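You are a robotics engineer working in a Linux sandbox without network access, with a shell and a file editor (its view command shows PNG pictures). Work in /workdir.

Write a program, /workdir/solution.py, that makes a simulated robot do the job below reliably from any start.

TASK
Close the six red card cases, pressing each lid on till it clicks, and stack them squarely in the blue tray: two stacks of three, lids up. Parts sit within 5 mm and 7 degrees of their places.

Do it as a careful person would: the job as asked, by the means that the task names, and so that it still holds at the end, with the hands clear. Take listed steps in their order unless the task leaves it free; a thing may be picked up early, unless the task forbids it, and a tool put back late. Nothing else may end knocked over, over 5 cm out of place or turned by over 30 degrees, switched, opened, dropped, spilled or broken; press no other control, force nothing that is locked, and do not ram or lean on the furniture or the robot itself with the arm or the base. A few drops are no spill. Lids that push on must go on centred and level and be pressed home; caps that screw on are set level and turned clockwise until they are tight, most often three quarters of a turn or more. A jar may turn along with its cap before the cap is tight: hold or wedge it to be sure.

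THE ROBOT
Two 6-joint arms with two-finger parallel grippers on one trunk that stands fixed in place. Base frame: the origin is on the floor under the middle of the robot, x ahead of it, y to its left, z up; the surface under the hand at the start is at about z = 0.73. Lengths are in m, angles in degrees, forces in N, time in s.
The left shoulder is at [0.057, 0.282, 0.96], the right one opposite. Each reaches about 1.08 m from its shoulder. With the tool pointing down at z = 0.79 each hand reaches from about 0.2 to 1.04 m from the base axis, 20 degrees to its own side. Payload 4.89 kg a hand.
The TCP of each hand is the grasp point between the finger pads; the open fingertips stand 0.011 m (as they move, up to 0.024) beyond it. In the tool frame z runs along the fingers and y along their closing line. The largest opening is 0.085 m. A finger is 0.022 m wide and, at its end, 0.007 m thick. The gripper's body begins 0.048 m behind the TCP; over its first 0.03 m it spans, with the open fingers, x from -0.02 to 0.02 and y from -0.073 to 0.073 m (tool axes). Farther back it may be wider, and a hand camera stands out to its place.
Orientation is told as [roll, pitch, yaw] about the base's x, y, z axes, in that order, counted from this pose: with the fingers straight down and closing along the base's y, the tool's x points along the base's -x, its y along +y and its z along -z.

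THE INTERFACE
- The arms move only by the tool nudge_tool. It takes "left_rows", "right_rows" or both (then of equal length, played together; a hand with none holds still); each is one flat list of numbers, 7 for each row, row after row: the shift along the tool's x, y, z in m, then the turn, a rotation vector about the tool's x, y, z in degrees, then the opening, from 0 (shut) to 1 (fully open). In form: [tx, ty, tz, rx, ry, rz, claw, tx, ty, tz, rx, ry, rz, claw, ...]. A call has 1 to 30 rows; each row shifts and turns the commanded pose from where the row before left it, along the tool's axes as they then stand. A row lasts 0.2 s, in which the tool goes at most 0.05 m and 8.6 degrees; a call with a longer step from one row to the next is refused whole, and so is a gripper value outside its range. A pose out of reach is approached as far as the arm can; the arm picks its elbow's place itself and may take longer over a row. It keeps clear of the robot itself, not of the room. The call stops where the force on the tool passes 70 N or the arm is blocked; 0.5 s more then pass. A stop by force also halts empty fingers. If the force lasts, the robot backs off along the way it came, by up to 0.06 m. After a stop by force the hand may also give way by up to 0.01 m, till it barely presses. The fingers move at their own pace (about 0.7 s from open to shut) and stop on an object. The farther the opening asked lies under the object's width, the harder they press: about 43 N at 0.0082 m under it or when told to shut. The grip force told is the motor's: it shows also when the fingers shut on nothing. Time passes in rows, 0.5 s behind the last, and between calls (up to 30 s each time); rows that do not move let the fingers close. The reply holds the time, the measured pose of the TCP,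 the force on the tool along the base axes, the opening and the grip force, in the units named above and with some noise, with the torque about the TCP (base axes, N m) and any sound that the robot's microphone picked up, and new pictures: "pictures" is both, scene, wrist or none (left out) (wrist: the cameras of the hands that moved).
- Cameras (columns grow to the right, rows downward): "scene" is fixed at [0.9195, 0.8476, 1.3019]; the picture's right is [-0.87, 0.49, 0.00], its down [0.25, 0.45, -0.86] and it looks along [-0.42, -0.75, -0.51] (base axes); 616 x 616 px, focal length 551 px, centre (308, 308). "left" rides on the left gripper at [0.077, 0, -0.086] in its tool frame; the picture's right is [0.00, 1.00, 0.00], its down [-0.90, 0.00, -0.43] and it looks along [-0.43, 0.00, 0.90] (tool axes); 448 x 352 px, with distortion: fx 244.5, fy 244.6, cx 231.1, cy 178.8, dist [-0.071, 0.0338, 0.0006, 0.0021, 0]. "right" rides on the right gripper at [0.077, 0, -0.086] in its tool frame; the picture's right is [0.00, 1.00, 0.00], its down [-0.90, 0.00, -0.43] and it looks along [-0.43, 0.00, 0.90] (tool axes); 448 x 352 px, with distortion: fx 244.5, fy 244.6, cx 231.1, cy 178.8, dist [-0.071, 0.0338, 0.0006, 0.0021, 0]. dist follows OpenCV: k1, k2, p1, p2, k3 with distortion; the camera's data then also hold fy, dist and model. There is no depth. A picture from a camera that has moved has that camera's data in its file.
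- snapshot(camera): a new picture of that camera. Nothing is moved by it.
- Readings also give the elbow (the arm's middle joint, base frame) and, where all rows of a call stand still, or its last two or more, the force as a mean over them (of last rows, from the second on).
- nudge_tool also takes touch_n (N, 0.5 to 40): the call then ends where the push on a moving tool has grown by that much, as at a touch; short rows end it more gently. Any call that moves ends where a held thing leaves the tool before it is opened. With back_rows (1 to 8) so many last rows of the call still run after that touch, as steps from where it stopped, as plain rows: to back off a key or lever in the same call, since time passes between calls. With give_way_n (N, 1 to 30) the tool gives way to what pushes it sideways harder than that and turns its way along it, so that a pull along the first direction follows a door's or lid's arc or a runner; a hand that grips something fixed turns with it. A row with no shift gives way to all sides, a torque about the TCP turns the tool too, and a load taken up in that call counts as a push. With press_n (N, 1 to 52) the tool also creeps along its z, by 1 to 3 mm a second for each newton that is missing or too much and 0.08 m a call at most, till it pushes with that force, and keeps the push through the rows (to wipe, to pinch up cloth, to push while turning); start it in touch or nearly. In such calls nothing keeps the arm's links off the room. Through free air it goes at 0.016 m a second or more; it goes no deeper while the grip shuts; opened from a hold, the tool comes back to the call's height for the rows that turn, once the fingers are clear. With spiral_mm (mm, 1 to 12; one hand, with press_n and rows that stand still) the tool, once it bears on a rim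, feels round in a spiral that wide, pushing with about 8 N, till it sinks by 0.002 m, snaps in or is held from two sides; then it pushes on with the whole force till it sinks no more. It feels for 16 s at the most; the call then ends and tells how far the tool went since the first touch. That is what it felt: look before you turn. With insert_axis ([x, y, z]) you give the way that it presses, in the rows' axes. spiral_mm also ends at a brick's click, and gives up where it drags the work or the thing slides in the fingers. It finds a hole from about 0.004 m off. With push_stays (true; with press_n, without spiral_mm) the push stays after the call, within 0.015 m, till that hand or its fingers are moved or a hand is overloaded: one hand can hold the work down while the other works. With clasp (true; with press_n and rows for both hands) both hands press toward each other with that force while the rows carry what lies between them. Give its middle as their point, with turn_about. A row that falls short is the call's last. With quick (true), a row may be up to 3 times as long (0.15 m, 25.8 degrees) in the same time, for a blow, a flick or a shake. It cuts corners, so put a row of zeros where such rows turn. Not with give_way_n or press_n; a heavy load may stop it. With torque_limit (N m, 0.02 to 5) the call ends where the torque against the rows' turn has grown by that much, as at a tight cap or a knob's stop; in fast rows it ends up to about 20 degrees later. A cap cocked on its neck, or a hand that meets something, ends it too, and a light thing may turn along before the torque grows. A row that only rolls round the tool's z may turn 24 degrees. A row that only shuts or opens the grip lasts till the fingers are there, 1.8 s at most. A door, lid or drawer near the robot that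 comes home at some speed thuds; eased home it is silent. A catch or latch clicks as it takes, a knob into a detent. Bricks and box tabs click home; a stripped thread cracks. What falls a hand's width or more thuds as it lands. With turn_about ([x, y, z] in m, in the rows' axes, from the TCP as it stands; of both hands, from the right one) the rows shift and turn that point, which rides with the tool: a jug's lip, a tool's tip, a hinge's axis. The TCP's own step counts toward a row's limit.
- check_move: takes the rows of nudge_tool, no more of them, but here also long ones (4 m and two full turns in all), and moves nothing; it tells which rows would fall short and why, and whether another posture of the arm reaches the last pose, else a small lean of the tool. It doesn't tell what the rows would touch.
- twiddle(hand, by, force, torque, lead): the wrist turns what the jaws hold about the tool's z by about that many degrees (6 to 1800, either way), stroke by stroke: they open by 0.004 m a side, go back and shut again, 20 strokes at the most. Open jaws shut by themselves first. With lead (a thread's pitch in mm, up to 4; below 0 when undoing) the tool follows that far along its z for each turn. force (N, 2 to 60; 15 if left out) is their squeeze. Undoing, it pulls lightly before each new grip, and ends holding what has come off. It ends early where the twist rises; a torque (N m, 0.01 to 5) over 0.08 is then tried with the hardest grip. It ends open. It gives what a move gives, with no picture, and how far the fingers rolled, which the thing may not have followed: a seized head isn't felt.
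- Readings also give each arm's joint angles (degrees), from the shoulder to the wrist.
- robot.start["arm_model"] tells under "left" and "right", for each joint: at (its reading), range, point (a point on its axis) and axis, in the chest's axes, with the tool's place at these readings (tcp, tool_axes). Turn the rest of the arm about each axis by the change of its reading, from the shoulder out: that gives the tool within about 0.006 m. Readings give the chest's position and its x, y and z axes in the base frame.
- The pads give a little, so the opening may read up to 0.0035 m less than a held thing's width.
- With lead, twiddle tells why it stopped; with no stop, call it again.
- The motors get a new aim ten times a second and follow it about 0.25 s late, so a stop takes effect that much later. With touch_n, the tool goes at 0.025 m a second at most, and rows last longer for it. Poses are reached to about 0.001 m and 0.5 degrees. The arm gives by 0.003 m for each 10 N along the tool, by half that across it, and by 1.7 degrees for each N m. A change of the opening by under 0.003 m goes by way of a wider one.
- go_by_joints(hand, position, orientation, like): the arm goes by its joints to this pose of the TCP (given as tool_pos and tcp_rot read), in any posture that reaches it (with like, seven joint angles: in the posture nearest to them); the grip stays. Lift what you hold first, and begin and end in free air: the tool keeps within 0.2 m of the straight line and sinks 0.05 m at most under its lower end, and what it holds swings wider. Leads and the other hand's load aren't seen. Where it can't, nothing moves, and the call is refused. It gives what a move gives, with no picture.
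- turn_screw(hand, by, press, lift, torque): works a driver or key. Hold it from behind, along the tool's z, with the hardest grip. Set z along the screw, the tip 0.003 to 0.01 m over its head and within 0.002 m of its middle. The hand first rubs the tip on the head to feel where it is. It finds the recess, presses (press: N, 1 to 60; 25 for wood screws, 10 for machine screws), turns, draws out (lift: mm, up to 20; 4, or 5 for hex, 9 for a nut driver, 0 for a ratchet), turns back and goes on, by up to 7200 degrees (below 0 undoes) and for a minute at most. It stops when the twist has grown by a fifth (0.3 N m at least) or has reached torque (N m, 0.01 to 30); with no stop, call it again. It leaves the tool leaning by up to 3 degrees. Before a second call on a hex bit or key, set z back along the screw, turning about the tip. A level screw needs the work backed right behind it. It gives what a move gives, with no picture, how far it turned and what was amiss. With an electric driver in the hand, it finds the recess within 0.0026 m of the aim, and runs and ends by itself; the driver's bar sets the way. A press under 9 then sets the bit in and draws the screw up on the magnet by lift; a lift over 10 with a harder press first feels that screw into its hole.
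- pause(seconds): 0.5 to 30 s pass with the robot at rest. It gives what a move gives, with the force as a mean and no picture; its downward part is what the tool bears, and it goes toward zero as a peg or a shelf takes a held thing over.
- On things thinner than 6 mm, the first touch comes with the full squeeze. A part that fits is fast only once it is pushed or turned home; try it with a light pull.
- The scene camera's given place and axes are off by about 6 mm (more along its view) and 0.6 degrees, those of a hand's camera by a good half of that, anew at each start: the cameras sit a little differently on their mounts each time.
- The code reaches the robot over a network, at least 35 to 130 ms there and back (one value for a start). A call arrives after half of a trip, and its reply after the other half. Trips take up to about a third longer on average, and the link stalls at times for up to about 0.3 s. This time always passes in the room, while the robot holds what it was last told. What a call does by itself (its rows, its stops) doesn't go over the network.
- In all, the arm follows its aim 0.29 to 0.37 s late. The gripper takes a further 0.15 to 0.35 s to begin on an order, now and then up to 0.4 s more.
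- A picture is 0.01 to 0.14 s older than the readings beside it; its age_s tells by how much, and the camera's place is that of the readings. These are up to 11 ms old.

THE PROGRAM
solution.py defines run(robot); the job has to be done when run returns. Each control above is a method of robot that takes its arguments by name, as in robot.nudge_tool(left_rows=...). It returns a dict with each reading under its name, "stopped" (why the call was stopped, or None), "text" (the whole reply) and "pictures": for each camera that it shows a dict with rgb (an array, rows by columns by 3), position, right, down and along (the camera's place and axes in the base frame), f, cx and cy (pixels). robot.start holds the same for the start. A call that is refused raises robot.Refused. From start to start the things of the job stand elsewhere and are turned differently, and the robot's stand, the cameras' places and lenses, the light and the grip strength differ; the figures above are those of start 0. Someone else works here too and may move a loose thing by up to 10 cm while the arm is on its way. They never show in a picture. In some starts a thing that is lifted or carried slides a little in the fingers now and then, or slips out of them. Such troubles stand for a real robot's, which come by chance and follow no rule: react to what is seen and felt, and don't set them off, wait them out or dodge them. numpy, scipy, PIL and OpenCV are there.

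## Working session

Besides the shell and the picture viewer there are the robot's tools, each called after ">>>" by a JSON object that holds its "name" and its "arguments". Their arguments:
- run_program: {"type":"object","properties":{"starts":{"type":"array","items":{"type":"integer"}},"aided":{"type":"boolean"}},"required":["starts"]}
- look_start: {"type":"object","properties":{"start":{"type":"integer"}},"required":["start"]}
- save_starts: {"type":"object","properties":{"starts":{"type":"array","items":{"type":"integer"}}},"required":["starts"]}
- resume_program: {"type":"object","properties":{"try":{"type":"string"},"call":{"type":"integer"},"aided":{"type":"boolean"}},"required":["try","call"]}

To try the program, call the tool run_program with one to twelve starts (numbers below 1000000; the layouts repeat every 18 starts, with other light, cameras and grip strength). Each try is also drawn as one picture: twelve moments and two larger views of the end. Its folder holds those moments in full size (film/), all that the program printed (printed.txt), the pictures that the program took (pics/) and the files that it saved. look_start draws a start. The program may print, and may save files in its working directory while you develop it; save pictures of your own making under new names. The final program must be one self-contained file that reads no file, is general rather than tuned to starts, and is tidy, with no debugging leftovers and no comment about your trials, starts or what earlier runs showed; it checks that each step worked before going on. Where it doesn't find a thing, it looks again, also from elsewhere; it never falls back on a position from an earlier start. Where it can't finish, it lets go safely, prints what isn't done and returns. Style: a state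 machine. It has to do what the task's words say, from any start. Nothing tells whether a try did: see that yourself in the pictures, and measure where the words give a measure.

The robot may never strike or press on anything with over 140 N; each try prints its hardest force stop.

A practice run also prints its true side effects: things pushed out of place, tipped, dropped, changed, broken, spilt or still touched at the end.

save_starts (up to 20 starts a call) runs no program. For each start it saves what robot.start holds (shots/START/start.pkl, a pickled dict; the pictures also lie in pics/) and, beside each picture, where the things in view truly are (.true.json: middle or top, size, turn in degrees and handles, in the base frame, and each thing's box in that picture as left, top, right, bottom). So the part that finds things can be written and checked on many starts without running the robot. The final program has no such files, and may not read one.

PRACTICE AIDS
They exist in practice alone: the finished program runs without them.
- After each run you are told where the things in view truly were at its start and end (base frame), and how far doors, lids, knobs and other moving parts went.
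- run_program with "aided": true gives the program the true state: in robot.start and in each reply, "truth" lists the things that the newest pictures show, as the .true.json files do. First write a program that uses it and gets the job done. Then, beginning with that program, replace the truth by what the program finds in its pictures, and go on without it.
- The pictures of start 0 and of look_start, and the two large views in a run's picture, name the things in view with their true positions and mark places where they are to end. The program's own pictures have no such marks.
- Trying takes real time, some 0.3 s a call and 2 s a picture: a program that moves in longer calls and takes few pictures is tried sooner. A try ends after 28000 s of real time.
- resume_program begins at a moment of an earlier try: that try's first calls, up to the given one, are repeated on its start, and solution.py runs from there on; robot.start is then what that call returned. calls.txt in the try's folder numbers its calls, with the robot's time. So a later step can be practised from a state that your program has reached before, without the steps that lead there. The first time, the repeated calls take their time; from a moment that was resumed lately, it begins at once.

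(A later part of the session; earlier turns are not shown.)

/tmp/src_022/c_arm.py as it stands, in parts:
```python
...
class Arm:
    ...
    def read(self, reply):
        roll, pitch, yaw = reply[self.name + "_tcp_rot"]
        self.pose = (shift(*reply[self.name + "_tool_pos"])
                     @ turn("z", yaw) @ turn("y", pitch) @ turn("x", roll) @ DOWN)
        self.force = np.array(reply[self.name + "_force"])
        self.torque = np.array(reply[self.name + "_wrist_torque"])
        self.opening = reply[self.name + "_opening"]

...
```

```bash
cd /workdir; export OMP_NUM_THREADS=1; cat src/*.py > /tmp/all.py; python -m pyflakes /tmp/all.py 2>&1 | head; awk 'length>120 {print FILENAME": "FNR": "length}' src/*.py; python - <<'EOF'
import ast,re,collections
s=open('/tmp/all.py').read(); t=ast.parse(s)
names=set()
for n in ast.walk(t):
    if isinstance(n,(ast.FunctionDef,ast.ClassDef)): names.add(n.name)
    if isinstance(n,ast.Name) and isinstance(n.ctx,ast.Store): names.add(n.id)
    if isinstance(n,ast.Attribute) and isinstance(n.ctx,ast.Store): names.add(n.attr)
    if isinstance(n,ast.arg): names.add(n.arg)
loads=collections.Counter([n.id for n in ast.walk(t) if isinstance(n,ast.Name) and isinstance(n.ctx,ast.Load)]+[n.attr for n in ast.walk(t) if isinstance(n,ast.Attribute) and isinstance(n.ctx,ast.Load)])
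print('unused',[n for n in names if not loads[n]])
print('long',[(n.name,n.end_lineno-n.lineno) for n in ast.walk(t) if isinstance(n,ast.FunctionDef) and n.end_lineno-n.lineno>27])
print('nodoc',[n.name for n in ast.walk(t) if isinstance(n,(ast.FunctionDef,ast.ClassDef)) and not ast.get_docstring(n) and n.end_lineno-n.lineno>8])
EOF
grep -n "def find_parts" -A 36 src/g_job.py
```

```text
python3.13: No module named pyflakes
src/d_things.py: 114: 126
src/e_vision.py: 71: 123
src/e_vision.py: 384: 128
src/f_plan.py: 287: 122
src/f_plan.py: 291: 121
src/f_plan.py: 318: 126
src/f_plan.py: 341: 121
src/g_job.py: 299: 121
unused ['survey', 'torque', 'move', '__init__', '__post_init__', 'recover', 'close', 'pick', 'find_board', '_', 'press', 'hand_over', 'plan']
long [('find_rectangles', 34), ('edges', 39), ('find_parts', 28)]
nodoc ['State', 'Grasp', '__init__', '__init__', 'closing_errands', '__init__', 'run', 'find_board', 'survey', 'slide', 'hand_over', 'close', 'stack', 'empty_hands', 'finish']
232:    def find_parts(self, pictures):
233-        """The loose parts.  Where they lie on each other, the lowest are looked for where they were."""
234-        world = self.world
235-        expected = 2 * CASES - world.closed - len(world.stacked)
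236-        clear = self.find_clear_parts(pictures)
237-        if len(clear) >= expected:
238-            return clear[:expected]
239-        lowest = [old for old in world.parts if old.lies_flat or not any(map(old.lies_on, world.parts))]
240-        guesses = []
241-        for olds, hints in ((lowest, world.parts + world.fallen), ([], [])):
242-            parts = [Thing(old.kind, old.pose) for old in olds]
243-            refit(parts, pictures)
244-            parts = [part for part in parts if is_red(part, pictures)]
245-            parts += [Thing(part.kind, part.pose) for part in clear if not any(map(part.overlaps, parts))]
246-            while len(parts) < expected and (part := find_another(pictures, world, parts, clear + hints)):
247-                parts.append(part)
248-            refit(parts, pictures)
249-            guesses.append(parts)
250-        tracked, afresh = guesses
251-        parts = afresh if evidence(afresh, pictures) > evidence(tracked, pictures) + 1000 else tracked
252-        covered = [part for part in parts if any(other.lies_on(part) for other in parts)]
253-        for part in parts:
254-            if part not in covered:
255-                part.kind = classify(part, pictures)
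256-        for part in covered:
257-            bases = sum(other.kind is BASE for other in parts) - (CASES - world.closed)
258-            if len(parts) == expected and bases == (1 if part.kind is BASE else -1):
259-                part.kind = LID if part.kind is BASE else BASE      # the count tells what does not show
260-        return parts
261-
262-    def mark_cases(self, parts):
263-        """A closed case looks like a lid: each of them is taken for the one that was nearest before.
264-
265-        Returns the lids and cases that were not seen again."""
266-        known, seen = ([part for part in group if part.kind in (LID, CASE)]
267-                       for group in (self.world.parts + self.world.fallen, parts))
268-        distances = np.reshape([np.linalg.norm(old.pose[:3, 3] - new.pose[:3, 3]) for old in known for new in seen],
```

```bash
cd /workdir && wc -l src/*.py && cat dev/build.sh && cat src/a_head.py src/b_geom.py src/c_arm.py
```

```text
   17 src/a_head.py
   70 src/b_geom.py
  182 src/c_arm.py
  199 src/d_things.py
  440 src/e_vision.py
  347 src/f_plan.py
  581 src/g_job.py
 1836 total
cd /workdir; cat src/*.py > solution.py; for f in $2 $3; do cat dev/$f.py >> solution.py; done; if [ "$1" = rec ]; then cat dev/rec.py >> solution.py; fi; python3 -m py_compile solution.py; rm -rf __pycache__; wc -l solution.py
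"""Closes six card cases and stacks them in the tray, two stacks of three.

The job is a state machine (see Job).  Lengths are in m, angles in degrees.  A pose is a
4 x 4 matrix in the base frame.
"""
import copy
import itertools
import math
from collections import Counter
from contextlib import contextmanager
from dataclasses import dataclass, replace
from enum import Enum, auto

import cv2
import numpy as np
from scipy.optimize import linear_sum_assignment, linprog
from scipy.spatial.transform import Rotation
# ---------------------------------------------------------------------------- geometry

DOWN = np.diag([-1.0, 1.0, -1.0, 1.0])      # a tool that points straight down, yaw 0


def shift(x=0.0, y=0.0, z=0.0):
    pose = np.eye(4)
    pose[:3, 3] = x, y, z
    return pose


def turn(axis, degrees):
    i, j = {"x": (1, 2), "y": (2, 0), "z": (0, 1)}[axis]
    c, s = math.cos(math.radians(degrees)), math.sin(math.radians(degrees))
    pose = np.eye(4)
    pose[i, i], pose[i, j], pose[j, i], pose[j, j] = c, -s, s, c
    return pose


def spin(vector):
    """The turn by a rotation vector given in radians."""
    pose = np.eye(4)
    pose[:3, :3] = cv2.Rodrigues(np.asarray(vector, float))[0]
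    return pose


def inverse(pose):
    result = np.eye(4)
    result[:3, :3] = pose[:3, :3].T
    result[:3, 3] = -pose[:3, :3].T @ pose[:3, 3]
    return result


def apply(pose, points):
    return np.asarray(points, float) @ pose[:3, :3].T + pose[:3, 3]


def rotvec(pose):
    return Rotation.from_matrix(pose[:3, :3]).as_rotvec()


def raised(pose, height):
    return shift(z=height) @ pose


def flat_pose(x, y, z, yaw):
    return shift(x, y, z) @ turn("z", yaw)


def yaw_of(pose):
    return math.degrees(math.atan2(pose[1, 0], pose[0, 0]))


def tilt_of(pose):
    return math.degrees(math.acos(min(1.0, abs(pose[2, 2]))))


def wrap(angle, period=360.0):
    return (angle + period / 2) % period - period / 2


def apart(a, b):
    """The level distance between two poses."""
    return math.hypot(a[0, 3] - b[0, 3], a[1, 3] - b[1, 3])


def cross(a, b):
    return np.array([a[1] * b[2] - a[2] * b[1], a[2] * b[0] - a[0] * b[2], a[0] * b[1] - a[1] * b[0]])


# -------------------------------------------------------------------------------- arms

ROW_SHIFT, ROW_TURN = 0.045, 8.3    # the longest row that is sent
MAX_OPENING = 0.085
MIN_ELBOW = 8.0                     # a straighter arm is out of reach
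MIN_WRIST = 9.0                     # nearer to its stretched pose the wrist would whirl
LOWEST_WRIST = 0.85                 # any lower, the forearm would come near the table


class Arm:
    """One arm: its kinematics, the pose it was last sent to and its camera's true mount."""

    def __init__(self, name, start):
        model = start["arm_model"][name]
        point, axis = np.array(model["point"]), np.array(model["axis"])

        def in_plane(link):
            return np.linalg.norm(link - axis[1] * (link @ axis[1]))

        self.name = name
        self.side = 1 if name == "left" else -1
        self.root = point[0] + start["chest position"]
        self.upper, self.fore = in_plane(point[3] - point[1]), in_plane(point[4] - point[3])
        self.offset = abs((point[5] - point[0]) @ axis[1])
        self.wrist = abs((point[6] - point[5]) @ axis[5])
        self.hand = abs((np.array(model["tcp"]) - point[5]) @ axis[6])
        self.low, self.high = (np.delete(model["range"], 2, axis=0) + [1.5, -1.5]).T
        self.low[2] = MIN_ELBOW
        self.low[4], self.high[4] = MIN_WRIST, 180.0 - MIN_WRIST
        self.mount = np.eye(4)
        self.drift = np.zeros(3)    # how far from its aim this hand tends to stack a case, in the tool's axes
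        self.claw = 1.0
        self.read(start)
        self.aim = self.pose

    def read(self, reply):
        roll, pitch, yaw = reply[self.name + "_tcp_rot"]
        self.pose = (shift(*reply[self.name + "_tool_pos"])
                     @ turn("z", yaw) @ turn("y", pitch) @ turn("x", roll) @ DOWN)
        self.force = np.array(reply[self.name + "_force"])
        self.torque = np.array(reply[self.name + "_wrist_torque"])
        self.opening = reply[self.name + "_opening"]

    def joints(self, pose, margin=0.0):
        """The joint angles for a tool pose with the elbow up, or None if one is within margin of its end."""
        tool_x, tool_z = pose[:3, 0], pose[:3, 2]
        centre = pose[:3, 3] - self.hand * tool_z - self.root
        radius = math.hypot(centre[0], centre[1])
        if radius < 2 * self.offset:
            return None
        heading = math.atan2(centre[1], centre[0]) + self.side * math.asin(self.offset / radius)
        ahead = np.array([math.cos(heading), math.sin(heading), 0.0])
        normal = np.array([-ahead[1], ahead[0], 0.0])
        link = cross(tool_z, normal)
        link /= max(math.sqrt(link @ link), 1e-9)
        end = centre - self.wrist * link
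        out, up = end @ ahead, end[2]
        bend = (out ** 2 + up ** 2 - self.upper ** 2 - self.fore ** 2) / (2 * self.upper * self.fore)
        if abs(bend) > 1 or self.root[2] + min(up, centre[2]) < LOWEST_WRIST:
            return None
        elbow = math.acos(bend)
        shoulder = (math.atan2(out, up)
                    - math.atan2(self.fore * math.sin(elbow), self.upper + self.fore * bend))
        angles = np.degrees([
            -self.side * heading, shoulder, elbow,
            shoulder + elbow - math.atan2(-link[2], link @ ahead),
            math.acos(np.clip(-self.side * tool_z @ normal, -1, 1)),
            -self.side * math.atan2(cross(tool_x, link) @ tool_z, -link @ tool_x)])
        return angles if np.all((angles >= self.low + margin) & (angles <= self.high - margin)) else None

    def reaches(self, pose, margin, elbow):
        """Whether the arm gets to the pose with its elbow bent by at least this much."""
        angles = self.joints(pose, margin)
        return angles is not None and angles[2] > elbow

    def forward(self, angles):
        base, shoulder, elbow, pitch, swing, roll = angles
        return (shift(*self.root) @ turn("z", -self.side * base) @ shift(y=-self.side * self.offset)
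                @ turn("y", shoulder) @ shift(z=self.upper) @ turn("y", elbow) @ shift(z=self.fore)
                @ turn("y", -pitch) @ shift(x=self.wrist) @ turn("x", self.side * (swing - 90))
                @ DOWN @ turn("z", -self.side * roll) @ shift(z=self.hand))

    def follows(self, poses):
        """Whether the arm gets through these poses without a jump of a joint."""
        before = None
        for pose in poses:
            angles = self.joints(pose)
            if angles is None or (before is not None and np.abs(angles - before).max() > 45):
                return False
            before = angles
        return True

    def line(self, start, goal, step=ROW_SHIFT):
        """Poses, a row apart, from start to goal: straight if the arm can, else by its joints."""
        change = goal @ inverse(start)
        way = goal[:3, 3] - start[:3, 3]
        twist = math.degrees(math.atan2(change[1, 0] - change[0, 1], change[0, 0] + change[1, 1]))
        lean = rotvec(turn("z", -twist) @ change)
        for yaw in (twist, twist - math.copysign(360, twist)):
            angle = math.hypot(yaw, math.degrees(np.linalg.norm(lean)))
            count = max(1, math.ceil(np.linalg.norm(way) / step), math.ceil(angle / ROW_TURN))
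            poses = []
            for share in np.arange(1, count + 1) / count:
                pose = turn("z", yaw * share) @ spin(lean * share) @ start
                pose[:3, 3] = start[:3, 3] + way * share
                poses.append(pose)
            if count == 1 or self.follows(poses) or (start is self.aim and self.joints(start) is None):
                return poses
        return self.arc(start, goal)

    def arc(self, start, goal):
        first, last = self.joints(start), self.joints(goal)
        if first is None or last is None:
            return None
        count = math.ceil(np.abs(last - first).sum() / ROW_TURN
                          + np.linalg.norm(goal[:3, 3] - start[:3, 3]) / ROW_SHIFT)
        poses = [self.forward(first + (last - first) * i / count) for i in range(1, count)] + [goal]
        lowest = min(start[2, 3], goal[2, 3])
        return [raised(pose, max(0.0, lowest - pose[2, 3])) for pose in poses]

    def route(self, *stops, step=ROW_SHIFT):
        """The poses from the present aim through the stops, or None if there is no way."""
        poses = []
        for start, goal in zip((self.aim,) + stops, stops):
            leg = self.line(start, goal, step)
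            if leg is None:
                return None
            poses += leg
        return poses


class Robot:
    """Sends paths to the arms and keeps their readings."""

    def __init__(self, link):
        self.link = link
        self.arms = [Arm(name, link.start) for name in ("left", "right")]
        self.reply = link.start
        self.clicks = 0

    def other(self, arm):
        return self.arms[arm is self.arms[0]]

    def play(self, paths, rest=1, **options):
        """Plays {arm: poses} together, then some still rows.  True if nothing stopped it."""
        count = max(len(poses) for poses in paths.values()) + rest
        paths = {arm: poses + poses[-1:] * (count - len(poses)) for arm, poses in paths.items()}
        for first in range(0, count, 30):
            rows = {}
            for arm, poses in paths.items():
                numbers = rows[arm.name + "_rows"] = []
                for pose in poses[first:first + 30]:
                    step = inverse(arm.aim) @ pose
                    numbers += [*step[:3, 3], *np.degrees(rotvec(step)), arm.claw]
                    arm.aim = pose
            rows = {key: [round(float(v), 7) for v in numbers] for key, numbers in rows.items()}
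            self.reply = self.link.nudge_tool(**rows, **options)
            self.clicks += sum(line.startswith("heard") and "snap" in line
                               for line in self.reply["text"].splitlines())
            for arm in self.arms:
                arm.read(self.reply)
            for arm in paths:
                self.track(arm)
            if self.reply["stopped"]:
                return False
        return True

    def track(self, arm):
        """Draws the remembered aim toward the measured pose, so that errors do not add up."""
        error = inverse(arm.aim) @ arm.pose
        if self.reply["stopped"]:
            arm.aim = arm.pose
        elif np.linalg.norm(arm.force) < 2.5:
            gain = 1.0 if np.linalg.norm(error[:3, 3]) > 0.003 else 0.75
            arm.aim = arm.aim @ shift(*error[:3, 3] * gain) @ spin(rotvec(error) * gain ** 2)

    def touched(self):
        return "as much as was asked" in (self.reply["stopped"] or "")

    def lost(self, arm):
        stopped = self.reply["stopped"] or ""
        return f"{arm.name} hand" in stopped and "left the tool" in stopped
```

```bash
cd /workdir && cat -n src/d_things.py
```

```text
     1	
     2	# ------------------------------------------------------------------------------ things
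     3	
     4	TABLE_Z, BOARD_Z = 0.730, 0.742
     5	BOARD_HALF = np.array([0.44, 0.17])
     6	POCKETS = (-0.058, 0.058)           # along the tray
     7	POCKET_FLOOR = 0.0057
     8	HALF = np.array([0.0625, 0.040])    # half the length and width of a base, a lid or a case
     9	HEIGHT, CASE_HEIGHT = 0.022, 0.025
    10	LID_ON = CASE_HEIGHT - HEIGHT       # a closed lid's underside above its base's
    11	DIVIDER = 0.0375                    # from a base's middle to the wall across it
    12	CASES, STACK_HEIGHT = 6, 3
    13	SLACK = 0.0034                      # how far from its place a part may be seen
    14	
    15	
    16	@dataclass(frozen=True, eq=False)
    17	class Kind:
    18	    """A sort of thing.  Its outline is a pile of rectangles, each given as (inset, height).
    19	
    20	    A pile that begins above 0 tells that the thing's foot does not show."""
    21	    name: str
    22	    colour: str
    23	    half: np.ndarray
    24	    profile: tuple
    25	
    26	    @property
    27	    def height(self):
    28	        return self.profile[-1][1]
    29	
    30	
    31	BASE = Kind("base", "red", HALF, ((0.0, 0.0), (0.0, 0.002), (0.0032, HEIGHT)))
    32	LID = Kind("lid", "red", HALF, ((0.0003, 0.0), (0.0003, 0.0185), (0.0036, HEIGHT)))
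    33	UPTURNED = Kind("upturned lid", "red", HALF, ((0.0036, 0.0), (0.0005, 0.0035), (0.0006, HEIGHT)))
    34	CASE = Kind("case", "red", HALF, ((0.0, 0.0), (0.0003, 0.0215), (0.0036, CASE_HEIGHT)))
    35	STACKED = Kind("stacked case", "red", HALF, CASE.profile[1:])
    36	TRAY = Kind("tray", "blue", np.array([0.106, 0.0705]), ((0.0003, 0.0), (0.0003, 0.014)))
    37	RAIL = Kind("rail", "wood", np.array([BOARD_HALF[0], 0.004]), ((0.0, 0.02), (0.0, 0.024)))
    38	BOARD = Kind("board", "grey", BOARD_HALF, ((0.0, 0.0), (0.0, BOARD_Z - TABLE_Z)))
    39	
    40	
    41	def lattice(xs, ys, zs):
    42	    return np.array(list(itertools.product(xs, ys, zs)))
    43	
    44	
    45	@dataclass(eq=False)
    46	class Thing:
    47	    """The pose is that of the middle of the underside, with x along the length and z up."""
    48	    kind: Kind
    49	    pose: np.ndarray
    50	
    51	    def corners(self):
    52	        x, y = self.kind.half
    53	        return apply(self.pose, lattice((-x, x), (-y, y), (0, self.kind.height)))
    54	
    55	    def face(self):
    56	        """Points all over the thing's top."""
    57	        x, y = self.kind.half - 0.004
    58	        return apply(self.pose, lattice(np.linspace(-x, x, 13), np.linspace(-y, y, 9), [self.kind.height]))
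    59	
    60	    def top_at(self, points):
    61	        """The height of the thing's top at each point's place, and the table's beside it."""
    62	        local, up = apply(inverse(self.pose), points), self.pose[2, :3]
    63	        rise = (self.kind.height - local[:, 2]) / up[2]
    64	        over = np.all(np.abs(local[:, :2] + rise[:, None] * up[:2]) < self.kind.half, axis=1)
    65	        return np.where(over, points[:, 2] + rise, TABLE_Z)
    66	
    67	    def overlaps(self, other):
    68	        return np.any(self.top_at(other.face()) > TABLE_Z)
    69	
    70	    def lies_on(self, other):
    71	        face = other.face()
    72	        return np.any(self.top_at(face) > face[:, 2] + 0.001) and self.pose[2, 3] > other.pose[2, 3]
    73	
    74	    def sits_at(self, pose, slack=SLACK):
    75	        return (apart(self.pose, pose) < slack and abs(self.pose[2, 3] - pose[2, 3]) < 0.005
    76	                and abs(wrap(yaw_of(self.pose) - yaw_of(pose), 180)) < 3.5 and tilt_of(self.pose) < 2.5)
    77	
    78	    @property
    79	    def lies_flat(self):
    80	        return bool(tilt_of(self.pose) < 0.5 and abs(self.pose[2, 3] - BOARD_Z) < 0.002)
    81	
    82	
    83	class World:
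    84	    """Where everything is believed to be."""
    85	
    86	    def __init__(self, tray, rail):
    87	        if apply(inverse(rail.pose), tray.pose[:3, 3])[1] > 0:
    88	            rail.pose = rail.pose @ turn("z", 180)      # its y points away from the board
    89	        self.tray, self.rail = tray, rail
    90	        self.parts = []         # those that are loose
    91	        self.stacks = ([], [])
    92	        self.fallen = []        # parts that slipped out of a hand, as they were last held
    93	        self.closed = 0
    94	
    95	    @property
    96	    def board(self):
    97	        return self.rail.pose @ shift(y=RAIL.half[1] - BOARD_HALF[1])
    98	
    99	    @property
   100	    def stacked(self):
   101	        return self.stacks[0] + self.stacks[1]
   102	
   103	    def of(self, *kinds):
   104	        return [part for part in self.parts if part.kind in kinds]
   105	
   106	    @contextmanager
   107	    def lacking(self, part):
   108	        """The world as it would be with this part taken away."""
   109	        parts, self.parts = self.parts, [other for other in self.parts if other is not part]
   110	        yield
   111	        self.parts = parts
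   112	
   113	    def place(self, pocket, level):
   114	        """Where the case at this level of this pocket's stack belongs: over the pocket, giving a little to the case below."""
   115	        place = self.tray.pose @ flat_pose(POCKETS[pocket], 0, POCKET_FLOOR + level * CASE_HEIGHT, 90)
   116	        if level:
   117	            place[:2, 3] = (2 * place[:2, 3] + self.stacks[pocket][level - 1].pose[:2, 3]) / 3
   118	        return place
   119	
   120	    def sort_stacks(self):
   121	        """Counts just those cases as stacked that sit at their places."""
   122	        for pocket, stack in enumerate(self.stacks):
   123	            if stack and not stack[-1].sits_at(self.place(pocket, len(stack) - 1)):
   124	                self.parts.append(Thing(CASE, stack.pop().pose))
   125	            for case in sorted(self.of(CASE), key=lambda case: case.pose[2, 3]):
   126	                if len(stack) < STACK_HEIGHT and case.sits_at(self.place(pocket, len(stack))):
   127	                    self.parts.remove(case)
   128	                    stack.append(Thing(STACKED, case.pose))
   129	
   130	    def follow(self, moved, before):
   131	        """Moves the tray and the stacks along with the one of them that was seen to have moved."""
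   132	        change = moved.pose @ inverse(before)
   133	        for thing in (self.tray, *self.stacked):
   134	            if thing is not moved:
   135	                thing.pose = change @ thing.pose
   136	
   137	    def base_under(self, lid):
   138	        """The base that a lid has sunk onto without a click, if any."""
   139	        return next((base for base in self.of(BASE) if lid.sits_at(raised(base.pose, LID_ON + 0.002))), None)
   140	
   141	    def centre_bases(self):
   142	        """A base that a lid lies on low and level is inside that lid, wherever it was last seen."""
   143	        for base, lid in itertools.product(self.of(BASE), self.of(LID)):
   144	            if (apart(base.pose, lid.pose) < 0.03 and tilt_of(lid.pose) < 3
   145	                    and lid.pose[2, 3] < base.pose[2, 3] + 0.011):
   146	                base.pose = flat_pose(*lid.pose[:2, 3], base.pose[2, 3], yaw_of(lid.pose))
   147	                lid.pose = raised(base.pose, LID_ON + 0.002)
   148	
   149	    def join(self, lid, base):
   150	        self.parts.remove(lid)
   151	        base.kind = CASE
   152	        self.closed += 1
   153	
   154	    def covered(self, thing, but=None):
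   155	        return any(part.lies_on(thing) for part in self.parts if part not in (thing, but))
   156	
   157	    def overhang(self, points):
   158	        """How far each point is outside the board."""
   159	        return np.max(np.abs(apply(inverse(self.board), points)[..., :2]) - BOARD_HALF, axis=-1)
   160	
   161	    @property
   162	    def furniture(self):
   163	        return [Thing(BOARD, raised(self.board, -BOARD.height)), self.rail, self.tray, *self.stacked]
   164	
   165	    def rest(self, part, under=(), lean=(0, 0)):
   166	        """The pose in which a part comes to rest where it is, its weight at lean from its middle."""
   167	        flat = flat_pose(*part.pose[:2, 3], 0, yaw_of(part.pose))
   168	        foot = lattice(np.linspace(-HALF[0], HALF[0], 41), np.linspace(-HALF[1], HALF[1], 27), [1.0])
   169	        if part.kind is LID:
   170	            foot = foot[np.any(np.abs(foot[:, :2]) > HALF - 0.001, axis=1)]     # it stands on its rim
   171	        heights = np.max([thing.top_at(apply(flat, foot)) for thing in (*self.furniture, *under)], axis=0)
   172	        along, across, height = linprog([*lean, 1], A_ub=-foot, b_ub=-heights, bounds=(None, None)).x
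   173	        return flat @ shift(z=height) @ spin(np.arctan([across, -along, 0]))
   174	
   175	    def blocked(self, points, margin, but=None):
   176	        """For each point, whether it is in or under something."""
   177	        result = points[..., 2] < TABLE_Z + margin
   178	        for thing in (*self.furniture, *self.parts):
   179	            if thing is not but:
   180	                local = apply(inverse(thing.pose), points)
   181	                result |= ((np.abs(local[..., 0]) < thing.kind.half[0] + margin)
   182	                           & (np.abs(local[..., 1]) < thing.kind.half[1] + margin)
   183	                           & (local[..., 2] < thing.kind.height + margin))
   184	        return result
   185	
   186	    def free_spots(self, but=None):
   187	        """Poses on the board where a part would lie with room for the fingers beside it."""
   188	        board = self.board
   189	        spots = np.array([board @ flat_pose(*spot[:2], 0, spot[2]) for spot in lattice(
   190	            np.arange(-0.38, 0.39, 0.02), np.arange(-0.12, 0.111, 0.0115 * 2), (0, 45, 90, 135))])
   191	        room = lattice(np.linspace(-0.072, 0.072, 9), np.linspace(-0.05, 0.05, 7), [0.01])
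   192	        points = np.einsum("sij,pj->spi", spots[:, :3, :3], room) + spots[:, None, :3, 3]
   193	        return spots[~self.blocked(points, 0.002, but).any(axis=1) & (self.overhang(points).max(axis=1) < 0.012)]
   194	
   195	    def perches(self):
   196	        """Poses in which a part would lie across another one."""
   197	        foot = lattice(np.linspace(-HALF[0], HALF[0], 9), np.linspace(-HALF[1], HALF[1], 7), [0.003])
   198	        perches = [part.pose @ flat_pose(0, 0, part.kind.height, 90) for part in self.parts if part.lies_flat]
   199	        return [perch for perch in perches if not self.blocked(apply(perch, foot), 0.002).any()]
```

```bash
cd /workdir && cat -n src/e_vision.py
```

```text
     1	
     2	# ------------------------------------------------------------------------------ vision
     3	
     4	# Where the open fingers and the gripper's body may be in a hand camera's picture.
     5	GRIPPER = np.array([(0, 352), (0, 290), (70, 258), (110, 206), (168, 206), (168, 268), (140, 334),
     6	                    (325, 334), (300, 268), (300, 206), (356, 206), (400, 262), (448, 280), (448, 352)])
     7	GRIPPER_BODY = 330                  # the first row of the picture in which it may be
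     8	SIDES = tuple(itertools.product((0, 1), (-1, 1)))      # of a rectangle: the axis it crosses, and where
     9	SIDE_POINTS = 40
    10	PADS = shift(z=0.014)               # the point of a held part about which it swings
    11	DARK = 24                           # no colour can be told in a pixel darker than this
    12	GOOD_MATCH = 0.55
    13	
    14	
    15	def balanced(rgb):
    16	    """The picture without its colour cast, judged by what is nearly grey in it."""
    17	    pixels = rgb[::4, ::4].reshape(-1, 3)
    18	    red, green, blue = pixels.T
    19	    grey = pixels[(np.abs(1.955 * green - red - blue) < 0.09 * green) & (np.abs(red - blue) < 0.38 * green)
    20	                  & (green > 60) & (pixels.max(axis=1) < 235)]
    21	    if len(grey) < 100:
    22	        return rgb
    23	    return np.float32(rgb / np.median(grey / grey.mean(axis=1, keepdims=True), axis=0))
    24	
    25	
    26	class Picture:
    27	    """A hand camera's picture, rid of its distortion and split into the colours that matter."""
    28	
    29	    def __init__(self, shot, arm):
    30	        self.arm = arm
    31	        self.lens = np.array([[shot["f"], 0, shot["cx"] - 0.5],
    32	                              [0, shot.get("fy", shot["f"]), shot["cy"] - 0.5], [0, 0, 1]])
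    33	        u, _, v = np.linalg.svd(np.column_stack([shot["right"], shot["down"], shot["along"]]))
    34	        self.given = shift(*shot["position"])
    35	        self.given[:3, :3] = u @ v
    36	        rgb = cv2.undistort(np.asarray(shot["rgb"], np.float32), self.lens, np.asarray(shot.get("dist", [0.0] * 5)))
    37	        self.clear = np.zeros(rgb.shape[:2], np.float32)
    38	        self.clear[3:-3, 3:-3] = 1
    39	        cv2.fillPoly(self.clear, [GRIPPER], 0)
    40	        self.rgb = balanced(cv2.GaussianBlur(rgb, (0, 0), 0.6))
    41	        self.glare = np.float32(rgb[..., 0] > 245)
    42	        red, green, blue = cv2.split(self.rgb)
    43	        redness = red - green - 2.5 * np.maximum(green - blue - 2, 0)
    44	        self.mask = {"red": np.float32(redness > 8 + 0.02 * red),
    45	                     "blue": np.float32((blue - red > 6 + 0.14 * blue) & (blue > green)),
    46	                     "wood": np.float32((red - blue > 6 + 0.14 * red) & (red > green)
    47	                                        & (green - blue > 0.4 * (red - blue)))}
    48	        self.redness = np.where(filled(self.mask["red"]), 1, (self.glare - 1) * (self.rgb.max(axis=2) > DARK))
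    49	
    50	    @property
    51	    def pose(self):
    52	        return self.given @ self.arm.mount
    53	
    54	    def project(self, points):
    55	        local = apply(inverse(self.pose), points) @ self.lens.T
    56	        return local[..., :2] / np.maximum(local[..., 2:], 1e-3)
    57	
    58	    @staticmethod
    59	    def sample(layer, pixels):
    60	        flat = np.float32(pixels).reshape(-1, pixels.shape[-2], 2)
    61	        values = cv2.remap(layer, flat, None, cv2.INTER_LINEAR)
    62	        return values.reshape(pixels.shape[:-1] + layer.shape[2:])
    63	
    64	    def without(self, things, margin=2):
    65	        """The picture with what these things cover, and margin pixels more, marked as saying nothing."""
    66	        covered = np.zeros(self.clear.shape, np.uint8)
    67	        for thing in things:
    68	            if apply(inverse(self.pose), thing.corners())[:, 2].min() > 0.01:
    69	                cv2.fillConvexPoly(covered, cv2.convexHull(np.int32(self.project(thing.corners()))), 1)
    70	        picture = copy.copy(self)
    71	        picture.clear = self.clear * (1 - (cv2.dilate if margin > 0 else cv2.erode)(covered, None, iterations=abs(margin)))
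    72	        return picture
    73	
    74	    def outline(self, thing):
    75	        """Points on the thing's silhouette, in its own frame, the way it runs there, and their sides."""
    76	        eye = apply(inverse(thing.pose), self.pose[:3, 3])
    77	        inset, height = np.array(thing.kind.profile).T
    78	        points, runs, sides = [], [], []
    79	        for index, (axis, sign) in enumerate(SIDES):
    80	            out = thing.kind.half[axis] - inset
    81	            if height[0] > 0 and sign * eye[axis] > out[0]:
    82	                continue
    83	            edge = np.argmax((out - sign * eye[axis]) / np.maximum(eye[2] - height, 1e-3))
    84	            reach = max(thing.kind.half[1 - axis] - 0.009, 0.001)
    85	            side = np.zeros((SIDE_POINTS, 3))
    86	            side[:, axis], side[:, 2] = sign * out[edge], height[edge]
    87	            side[:, 1 - axis] = np.linspace(-reach, reach, SIDE_POINTS)
    88	            points.append(side)
    89	            runs.append(np.tile(np.eye(3)[1 - axis] * sign * (1 - 2 * axis), (SIDE_POINTS, 1)))
    90	            sides += [index] * SIDE_POINTS
    91	        return np.vstack(points), np.vstack(runs), np.array(sides)
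    92	
    93	    def edges(self, thing, reach):
    94	        """Looks for the thing's silhouette within reach of where its pose puts it."""
    95	        points, runs, sides = self.outline(thing)
    96	        pixels = self.project(apply(thing.pose, points))
    97	        along = self.project(apply(thing.pose, points + 0.001 * runs)) - pixels
    98	        normals = along[:, ::-1] * [-1, 1] / np.maximum(np.linalg.norm(along, axis=1), 1e-9)[:, None]
    99	        scale = self.lens[0, 0] / np.linalg.norm(thing.pose[:3, 3] - self.pose[:3, 3])
   100	        count = int(2 * max(2.5, reach * scale))
   101	
   102	        def across(layer, steps):
   103	            return self.sample(layer, pixels[:, None] + steps[..., None] * normals[:, None])
   104	
   105	        # The nearest border of the thing's colour ...
   106	        steps = np.arange(-count - 2, count + 6) / 2
   107	        inside = across(self.mask[thing.kind.colour], steps[None]) > 0.5
   108	        border = inside[:, :-7] & inside[:, 2:-5] & ~inside[:, 3:-4] & ~inside[:, 7:]
   109	        nearness = border / (1 + np.abs(steps[2:-5] - 0.5))
   110	        bordered = border.any(axis=1)
   111	        # ... and the steepest change of colour beside it.
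   112	        steps = steps[2 + nearness.argmax(axis=1), None] + np.arange(-7, 6) / 2
   113	        colours = across(self.rgb, steps)
   114	        colours = 3 * colours - 2 * colours.mean(axis=2, keepdims=True)
   115	        contrast = np.linalg.norm(colours - colours[:, -1:], axis=2)
   116	        drop = contrast[:, :-2] - contrast[:, 2:]
   117	        before, middle, after = drop[:, :-2], drop[:, 1:-1], drop[:, 2:]
   118	        peaks = middle * ((middle >= before) & (middle >= after)) * np.exp(-(np.arange(-4, 5) / 3.5) ** 2)
   119	        best = np.arange(len(points)), peaks.argmax(axis=1)
   120	        bend = np.minimum((before - 2 * middle + after)[best], -1e-6)
   121	        offset = steps[:, 2:-2][best] + (before - after)[best] / bend / 4
   122	        # A bright fringe beyond the border is a gleaming edge, whose place cannot be told.
   123	        light = across(self.rgb[..., 0], offset[:, None] + [-1.5, 0.75, 1.5, 2.25, 3, 4.5, 6])
   124	        around = np.maximum(light[:, 0], light[:, 4:].min(axis=1))
   125	        gleam = bordered & (light[:, 1:4].max(axis=1) > 1.08 * around + 4) & (thing.kind.colour == "red")
   126	        shaded = ~bordered & (across(self.rgb, np.array([[-2.5]])).max(axis=(1, 2)) < DARK)
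   127	        visible = (across(self.clear, steps[:, [0, -1]]).min(axis=1) > 0.9) & ~shaded
   128	        found = bordered & (peaks[best] > 2) & visible & ~gleam
   129	        places = np.sum(pixels * normals, axis=1) + offset
   130	        return Edges(self, thing, points[found], normals[found], places[found], sides[found],
   131	                     np.bincount(sides[visible], minlength=len(SIDES)),
   132	                     np.bincount(sides[visible & gleam], minlength=len(SIDES)), scale)
   133	
   134	
   135	@dataclass
   136	class Edges:
   137	    """Silhouette points found in one picture: each fixes one pixel coordinate along its normal."""
   138	    picture: Picture
   139	    thing: Thing
   140	    points: np.ndarray
   141	    normals: np.ndarray
   142	    places: np.ndarray
   143	    sides: np.ndarray
   144	    visible: np.ndarray     # for each side, how many points were in view
   145	    gleaming: np.ndarray    # and how many of these were passed over
   146	    scale: float            # pixels per m
   147	
   148	    def misfit(self):
   149	        """The misses in pixels, and how they change with the thing's pose and the camera's mount."""
   150	        relative = inverse(self.picture.pose) @ self.thing.pose
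   151	        local = apply(relative, self.points)
   152	        pixels = self.picture.project(apply(self.thing.pose, self.points))
   153	        across = self.normals * np.diag(self.picture.lens)[:2] / local[:, 2:]
   154	        slope = np.column_stack([across, -np.sum(across * local[:, :2], axis=1) / local[:, 2]])
   155	        own = slope @ relative[:3, :3]
   156	        return (np.sum(pixels * self.normals, axis=1) - self.places,
   157	                np.hstack([own, np.cross(self.points, own)]), -np.hstack([slope, np.cross(local, slope)]))
   158	
   159	
   160	def spread(level, vertical, tilt, yaw):
   161	    """How far a pose may be off, as the six standard deviations of its shift and turn."""
   162	    return np.array([level, level, vertical, *np.radians([tilt, tilt, yaw])])
   163	
   164	
   165	def on_the_level(level, yaw):
   166	    """The spread of a thing that keeps its height and tilt."""
   167	    return spread(level, 0.0001, 0.02, yaw)
   168	
   169	
   170	def difference(pose, prior):
   171	    error = inverse(prior) @ pose
   172	    return np.concatenate([error[:3, 3], rotvec(error)])
   173	
   174	
   175	def changed(pose, step):
   176	    return pose @ shift(*step[:3]) @ spin(step[3:])
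   177	
   178	
   179	def corrected(pose, seen, doubt):
   180	    """The pose moved to the one seen: by half of a change within its doubt, and not where that is 0."""
   181	    change = difference(seen, pose)
   182	    return changed(pose, (change - np.clip(change / 2, -doubt, doubt)) * (doubt > 0))
   183	
   184	
   185	def fit(things, pictures, spreads, reaches, arms=()):
   186	    """Moves the things (and the arms' camera mounts) till their silhouettes match the pictures."""
   187	    if not things:
   188	        return
   189	    priors = [thing.pose for thing in things] + [np.eye(4)] * len(arms)
   190	    weights = np.concatenate(list(spreads) + [spread(0.003, 0.004, 0.4, 0.4)] * len(arms)) ** -2.0
   191	    slot = {owner: np.arange(6) + 6 * i for i, owner in enumerate([*things, *arms])}
   192	    for reach in reaches:
   193	        found = [picture.edges(thing, reach) for thing in things for picture in pictures]
   194	        found = [edges for edges in found if len(edges.points) >= 8]
   195	        for softness in (reach * 500 + 0.5, reach * 200 + 0.5, 0.7):
   196	            poses = [thing.pose for thing in things] + [arm.mount for arm in arms]
   197	            matrix = np.diag(weights)
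   198	            vector = weights * np.concatenate([difference(*pair) for pair in zip(poses, priors)])
   199	            for edges in found:
   200	                miss, slopes, by_mount = edges.misfit()
   201	                index = slot[edges.thing]
   202	                if edges.picture.arm in arms:
   203	                    slopes, index = np.hstack([slopes, by_mount]), np.concatenate([index, slot[edges.picture.arm]])
   204	                weighted = slopes.T / (1 + (miss / softness) ** 2) / 2.0 ** 2
   205	                matrix[np.ix_(index, index)] += weighted @ slopes
   206	                vector[index] += weighted @ miss
   207	            steps = -np.linalg.solve(matrix, vector)
   208	            for thing in things:
   209	                thing.pose = changed(thing.pose, steps[slot[thing]])
   210	            for arm in arms:
   211	                arm.mount = changed(arm.mount, steps[slot[arm]])
   212	
   213	
   214	def tally(thing, pictures, slack):
   215	    """For each side of the thing, the silhouette points that match and those that are in view."""
   216	    hits, visible = np.zeros((2, len(SIDES)))
   217	    for picture in pictures:
   218	        edges = picture.edges(thing, max(slack, 0.003))
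   219	        near = np.abs(edges.misfit()[0]) < max(1.3, slack * edges.scale)
   220	        hits += np.bincount(edges.sides[near], minlength=len(SIDES)) + edges.gleaming
   221	        visible += edges.visible
   222	    return hits, visible
   223	
   224	
   225	def match(thing, pictures, slack=0.001):
   226	    """The share of the thing's visible silhouette that the pictures bear out."""
   227	    hits, visible = tally(thing, pictures, slack)
   228	    return hits.sum() / max(SIDE_POINTS, visible.sum())
   229	
   230	
   231	def support(thing, pictures):
   232	    """How many more points of the thing's silhouette the pictures bear out than they speak against."""
   233	    hits, visible = tally(thing, pictures, 0.001)
   234	    return 2 * hits.sum() - visible.sum()
   235	
   236	
   237	def belied(thing, pictures):
   238	    """Whether the thing's ends, or its sides, are in view but not where its pose puts them."""
   239	    hits, visible = (counts.reshape(2, 2).sum(axis=1) + 12 for counts in tally(thing, pictures, 0.005))
   240	    return np.any(hits < 0.55 * visible)
   241	
   242	
   243	def lay(part, pictures, world, under=()):
   244	    """Fits a loose part as it rests on what is under it.  Near an edge it may lie flat or be tipped over it."""
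   245	    options = []
   246	    for lean in ((0, 0), (-0.007, 0), (0.007, 0), (0, -0.007), (0, 0.007)):
   247	        start = world.rest(part, under, lean)
   248	        if not any(np.allclose(start, other, atol=0.01) for other, _ in options):
   249	            option = Thing(part.kind, start)
   250	            for reach in (0.008, 0.005, 0.003):
   251	                fit([option], pictures, [on_the_level(0.008, 6)], [reach])
   252	                option.pose = world.rest(option, under, lean)
   253	            options.append((start, option))
   254	    best = max((option for _, option in options), key=lambda option: match(option, pictures) + 0.05 * option.lies_flat)
   255	    part.pose, score = best.pose, match(best, pictures)
   256	    if score < 0.75:
   257	        fit([best], pictures, [spread(0.01, 0.006, 5, 6)], (0.008, 0.005, 0.003))
   258	        if match(best, pictures) > score + 0.15:
   259	            part.pose = best.pose
   260	
   261	
   262	def openness(part, pictures):
   263	    """How much darker the part's inner walls look than its floor: about 0 for one with a top."""
   264	    shades, weights = [0.0], [1e-6]
   265	    for picture, (axis, sign) in itertools.product(pictures, SIDES):
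   266	        eye = apply(inverse(part.pose), picture.pose[:3, 3])
   267	        wall = sign * (HALF[axis] - 0.004)
   268	        slope = sign * (wall - eye[axis]) / (eye[2] - HEIGHT)
   269	        if not 0.1 < slope < 1.3:
   270	            continue
   271	        points = np.zeros((2, 12, 3))
   272	        points[..., 1 - axis] = np.linspace(-0.023, 0.023, 12)
   273	        points[..., axis] = [[wall], [wall - sign * 0.0055]]
   274	        points[..., 2] = [[0.012], [0.002]]
   275	        pixels = picture.project(apply(part.pose, points))
   276	        visible = picture.sample(picture.clear, pixels).min(axis=0) > 0.9
   277	        light = np.log(picture.sample(picture.rgb, pixels).mean(axis=2) + 3)
   278	        if visible.sum() > 5:
   279	            shades.append(np.median((light[1] - light[0])[visible]))
   280	            weights.append(min(slope, 0.6) ** 2 / (eye @ eye))
   281	    return np.average(shades, weights=weights)
   282	
   283	
   284	def division(part, pictures, place):
   285	    """How sharp a line a wall across an open part would draw on its floor at this place."""
   286	    lines, weights = [0.0], [1e-6]
   287	    for picture in pictures:
   288	        eye = apply(inverse(part.pose), picture.pose[:3, 3])
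   289	        pixel = np.linalg.norm(eye) / picture.lens[0, 0]
   290	        inner = HALF - 0.0065 - 2 * pixel
   291	        near, far, top = (rim + (rim - eye[:2]) * HEIGHT / (eye[2] - HEIGHT) for rim in (-inner, inner, place))
   292	        low, high = np.maximum(-inner, near), np.minimum(inner, far)    # the floor that is in view
   293	        margin = 0.003 + 3 * pixel
   294	        xs = np.arange(max(low[0], min(place, top[0]) - margin), min(high[0], max(place, top[0]) + margin), pixel / 2)
   295	        if high[1] - low[1] < 0.02 or len(xs) < 9 or not any(xs[4] < x < xs[-4] for x in (place, top[0])):
   296	            continue
   297	        floor = lattice(xs, np.linspace(low[1], high[1], 15), [0.001]).reshape(-1, 15, 3)
   298	        pixels = picture.project(apply(part.pose, floor))
   299	        visible = picture.sample(picture.clear, pixels).min(axis=0) > 0.9
   300	        if visible.sum() > 7:
   301	            light = np.log(picture.sample(picture.rgb, pixels).mean(axis=2) + 8)[:, visible]
   302	            lines.append(np.abs(np.median(light[:-8] - 2 * light[4:-4] + light[8:], axis=1)).max())
   303	            weights.append(pixel ** -2)
   304	    return np.average(lines, weights=weights)
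   305	
   306	
   307	def classify(part, pictures):
   308	    """A base has a wall across it; an upturned lid is open but has none."""
   309	    if openness(part, pictures) < 0.36:
   310	        return LID
   311	    return BASE if max(division(part, pictures, place) for place in (-DIVIDER, DIVIDER)) > 0.16 else UPTURNED
   312	
   313	
   314	def find_rectangles(pictures, kind, centre, limit, least, level=BOARD_Z, alone=0.3):
   315	    """Lays the pictures on a level and picks out up to limit rectangles of this kind's colour.
   316	
   317	    It counts with the weight alone that a rectangle has other colours around it."""
   318	    cell = 0.004
   319	    xs, ys = (np.arange(-0.6, 0.6, cell) + middle for middle in centre)
   320	    grid = np.dstack([*np.meshgrid(xs, ys), np.full((len(ys), len(xs)), level + kind.height * 0.6)])
   321	    colour, seen = np.zeros(grid.shape[:2]), np.zeros(grid.shape[:2])
   322	    for picture in pictures:
   323	        pixels = picture.project(grid)
   324	        sight = grid - picture.pose[:3, 3]
   325	        weight = picture.sample(picture.clear, pixels) * (sight[..., 2] ** 2 / np.sum(sight ** 2, axis=2)) ** 2
   326	        mask = filled(picture.mask[kind.colour])
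   327	        hidden = np.maximum(picture.glare, picture.mask["red"]) * (1 - mask)
   328	        weight *= 1 - picture.sample(hidden, pixels)
   329	        colour += weight * picture.sample(mask, pixels)
   330	        seen += weight
   331	    evidence = np.float32(np.clip((3 * colour - 1.3 * seen) / (seen + 0.02), -1, 1))
   332	    cells = int(np.linalg.norm(kind.half + 0.012) / cell)
   333	    dx, dy = np.meshgrid(*[np.arange(-cells, cells + 1) * cell] * 2)
   334	    yaws = np.arange(0, 180, 0.32 / kind.half[0])
   335	    scores = np.zeros((len(yaws), *evidence.shape), np.float32)
   336	    for score, yaw in zip(scores, np.radians(yaws)):
   337	        beyond = np.maximum(np.abs(dx * np.cos(yaw) + dy * np.sin(yaw)) - kind.half[0],
   338	                            np.abs(dy * np.cos(yaw) - dx * np.sin(yaw)) - kind.half[1])
   339	        inside, ring = beyond < 0, (beyond > 0.003) & (beyond < 0.012)
   340	        stencil = np.float32((1 - alone) * inside / inside.sum() - alone * ring / ring.sum())
   341	        score[:] = cv2.filter2D(evidence, -1, stencil, borderType=cv2.BORDER_CONSTANT)
   342	    things = []
   343	    while len(things) < limit and scores.max() > least:
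   344	        which, row, column = np.unravel_index(scores.argmax(), scores.shape)
   345	        things.append(Thing(kind, flat_pose(xs[column], ys[row], level, yaws[which])))
   346	        local = np.abs(apply(inverse(things[-1].pose), grid)[..., :2])
   347	        scores[:, np.all(local < kind.half + 0.6 * kind.half[1], axis=2)] = -1
   348	    return things
   349	
   350	
   351	def find_one(pictures, kind, centre):
   352	    """The tray or the rail, or None if the pictures do not show it."""
   353	    candidates = find_rectangles(pictures, kind, centre, 3, 0.3)
   354	    for thing in candidates:
   355	        fit([thing], pictures, [on_the_level(0.02, 6)], (0.015, 0.008, 0.005))
   356	    return next((thing for thing in candidates if match(thing, pictures, 0.004) > 0.4), None)
   357	
   358	
   359	def gain(parts, pictures):
   360	    """How many more red pixels than others the parts would cover."""
   361	    return sum(np.sum(picture.redness * (picture.clear - picture.without(parts, 0).clear)) for picture in pictures)
   362	
   363	
   364	def free_views(part, parts, pictures):
   365	    """The pictures without what the other parts cover."""
   366	    return [picture.without([other for other in parts if other is not part]) for picture in pictures]
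   367	
   368	
   369	def refit(parts, pictures):
   370	    """Fits each part on the level by those of its edges that the others leave free."""
   371	    for part in parts:
   372	        fit([part], free_views(part, parts, pictures), [on_the_level(0.005, 3)], (0.012, 0.006, 0.003))
   373	
   374	
   375	def evidence(parts, pictures):
   376	    """How well the parts together account for the red in the pictures and for its borders."""
   377	    return gain(parts, pictures) + sum(support(part, free_views(part, parts, pictures)) for part in parts)
   378	
   379	
   380	def find_another(pictures, world, parts, hints):
   381	    """The part that best explains the red that the others leave over.  It may lie on any of them."""
   382	    remains = [picture.without(parts) for picture in pictures]
   383	    rims = [picture.without(parts, margin=-5) for picture in pictures]
   384	    hints = [hint for hint in hints if not any(apart(hint.pose, part.pose) < 0.01 and not hint.lies_on(part) for part in parts)]
   385	    for level in {BOARD_Z, BOARD_Z + HEIGHT, *(round(case.pose[2, 3] + CASE_HEIGHT, 2) for case in world.stacked)}:
   386	        hints += find_rectangles(remains, LID, world.board[:2, 3], 2, 0.05, level, alone=0)
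   387	    starts = [hint.pose for hint in hints] + [world.rest(Thing(LID, hint.pose), parts) for hint in hints]
   388	    starts = sorted(starts, key=lambda start: -gain([Thing(LID, start)], remains))[:8]
   389	    closed = [raised(part.pose, 0.005) for part in parts if part.kind is BASE and classify(part, pictures) is LID]
   390	    options = []
   391	    for start, views in itertools.product(starts + closed, (remains, rims)):
   392	        option = Thing(LID, start)
   393	        fit([option], views, [spread(0.01, 0.008, 8, 8)], (0.015, 0.01, 0.006, 0.003))
   394	        if match(option, views) > 0.35 and (gain([option], remains) > 1500 or any(
   395	                apart(option.pose, pose) < 0.01 for pose in closed)):
   396	            options.append(option)
   397	    if not options:
   398	        return None
   399	    best = max(options, key=lambda option: gain([option], remains) + support(option, rims))
   400	    resting = Thing(LID, best.pose)
   401	    lay(resting, remains, world, [part for part in parts if part.pose[2, 3] < best.pose[2, 3] + 0.002])
   402	    return resting if gain([resting], remains) > gain([best], remains) - 300 else best
   403	
   404	
   405	def is_red(part, pictures):
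   406	    """Whether the part, or something that lies on it, may still be where it was."""
   407	    red = seen = 1e-6
   408	    for picture in pictures:
   409	        pixels = picture.project(part.face()[None])
   410	        weights = picture.sample(picture.clear, pixels)
   411	        red += np.sum(weights * (picture.sample(picture.redness, pixels) >= 0))
   412	        seen += np.sum(weights)
   413	    return red > 0.8 * seen
   414	
   415	
   416	def find_in_hand(part, picture, others):
   417	    """A held part as the hand's camera sees it, or None.  It may have slid or swung between the pads."""
   418	    picture = picture.without(others)
   419	    cv2.fillPoly(picture.clear, [GRIPPER], 1)
   420	    picture.clear[GRIPPER_BODY:] = 0
   421	    options = [Thing(part.kind, part.pose @ PADS @ turn("y", swing) @ inverse(PADS)) for swing in (0, -10, 10)]
   422	    for option in options:
   423	        fit([option], [picture], [np.array([0.006, 0.001, 0.005, 0.003, 0.1, 0.004])], (0.012, 0.006, 0.003, 0.002))
   424	    best = max(options, key=lambda option: support(option, [picture]) + 8 * (option is options[0]))
   425	    return best if match(best, [picture]) > 0.4 else None
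   426	
   427	
   428	def find_offered(lid, picture):
   429	    """The lid that the other hand holds out, or None.  It may have slid along its length."""
   430	    options = [Thing(LID, lid.pose @ shift(along)) for along in (0, -0.016, 0.016)]
   431	    for option in options:
   432	        fit([option], [picture], [np.array([0.01, 0.002, 0.005, 0.01, 0.08, 0.01])], (0.016, 0.008, 0.004, 0.002))
   433	    best = max(options, key=lambda option: support(option, [picture]) + 8 * (option is options[0]))
   434	    return best if match(best, [picture], 0.0015) > 0.4 else None
   435	
   436	
   437	def filled(mask):
   438	    """The mask with the holes that glare leaves in it closed."""
   439	    contours, _ = cv2.findContours(np.uint8(mask), cv2.RETR_EXTERNAL, cv2.CHAIN_APPROX_SIMPLE)
   440	    return cv2.drawContours(mask.copy(), contours, -1, 1, cv2.FILLED)
```

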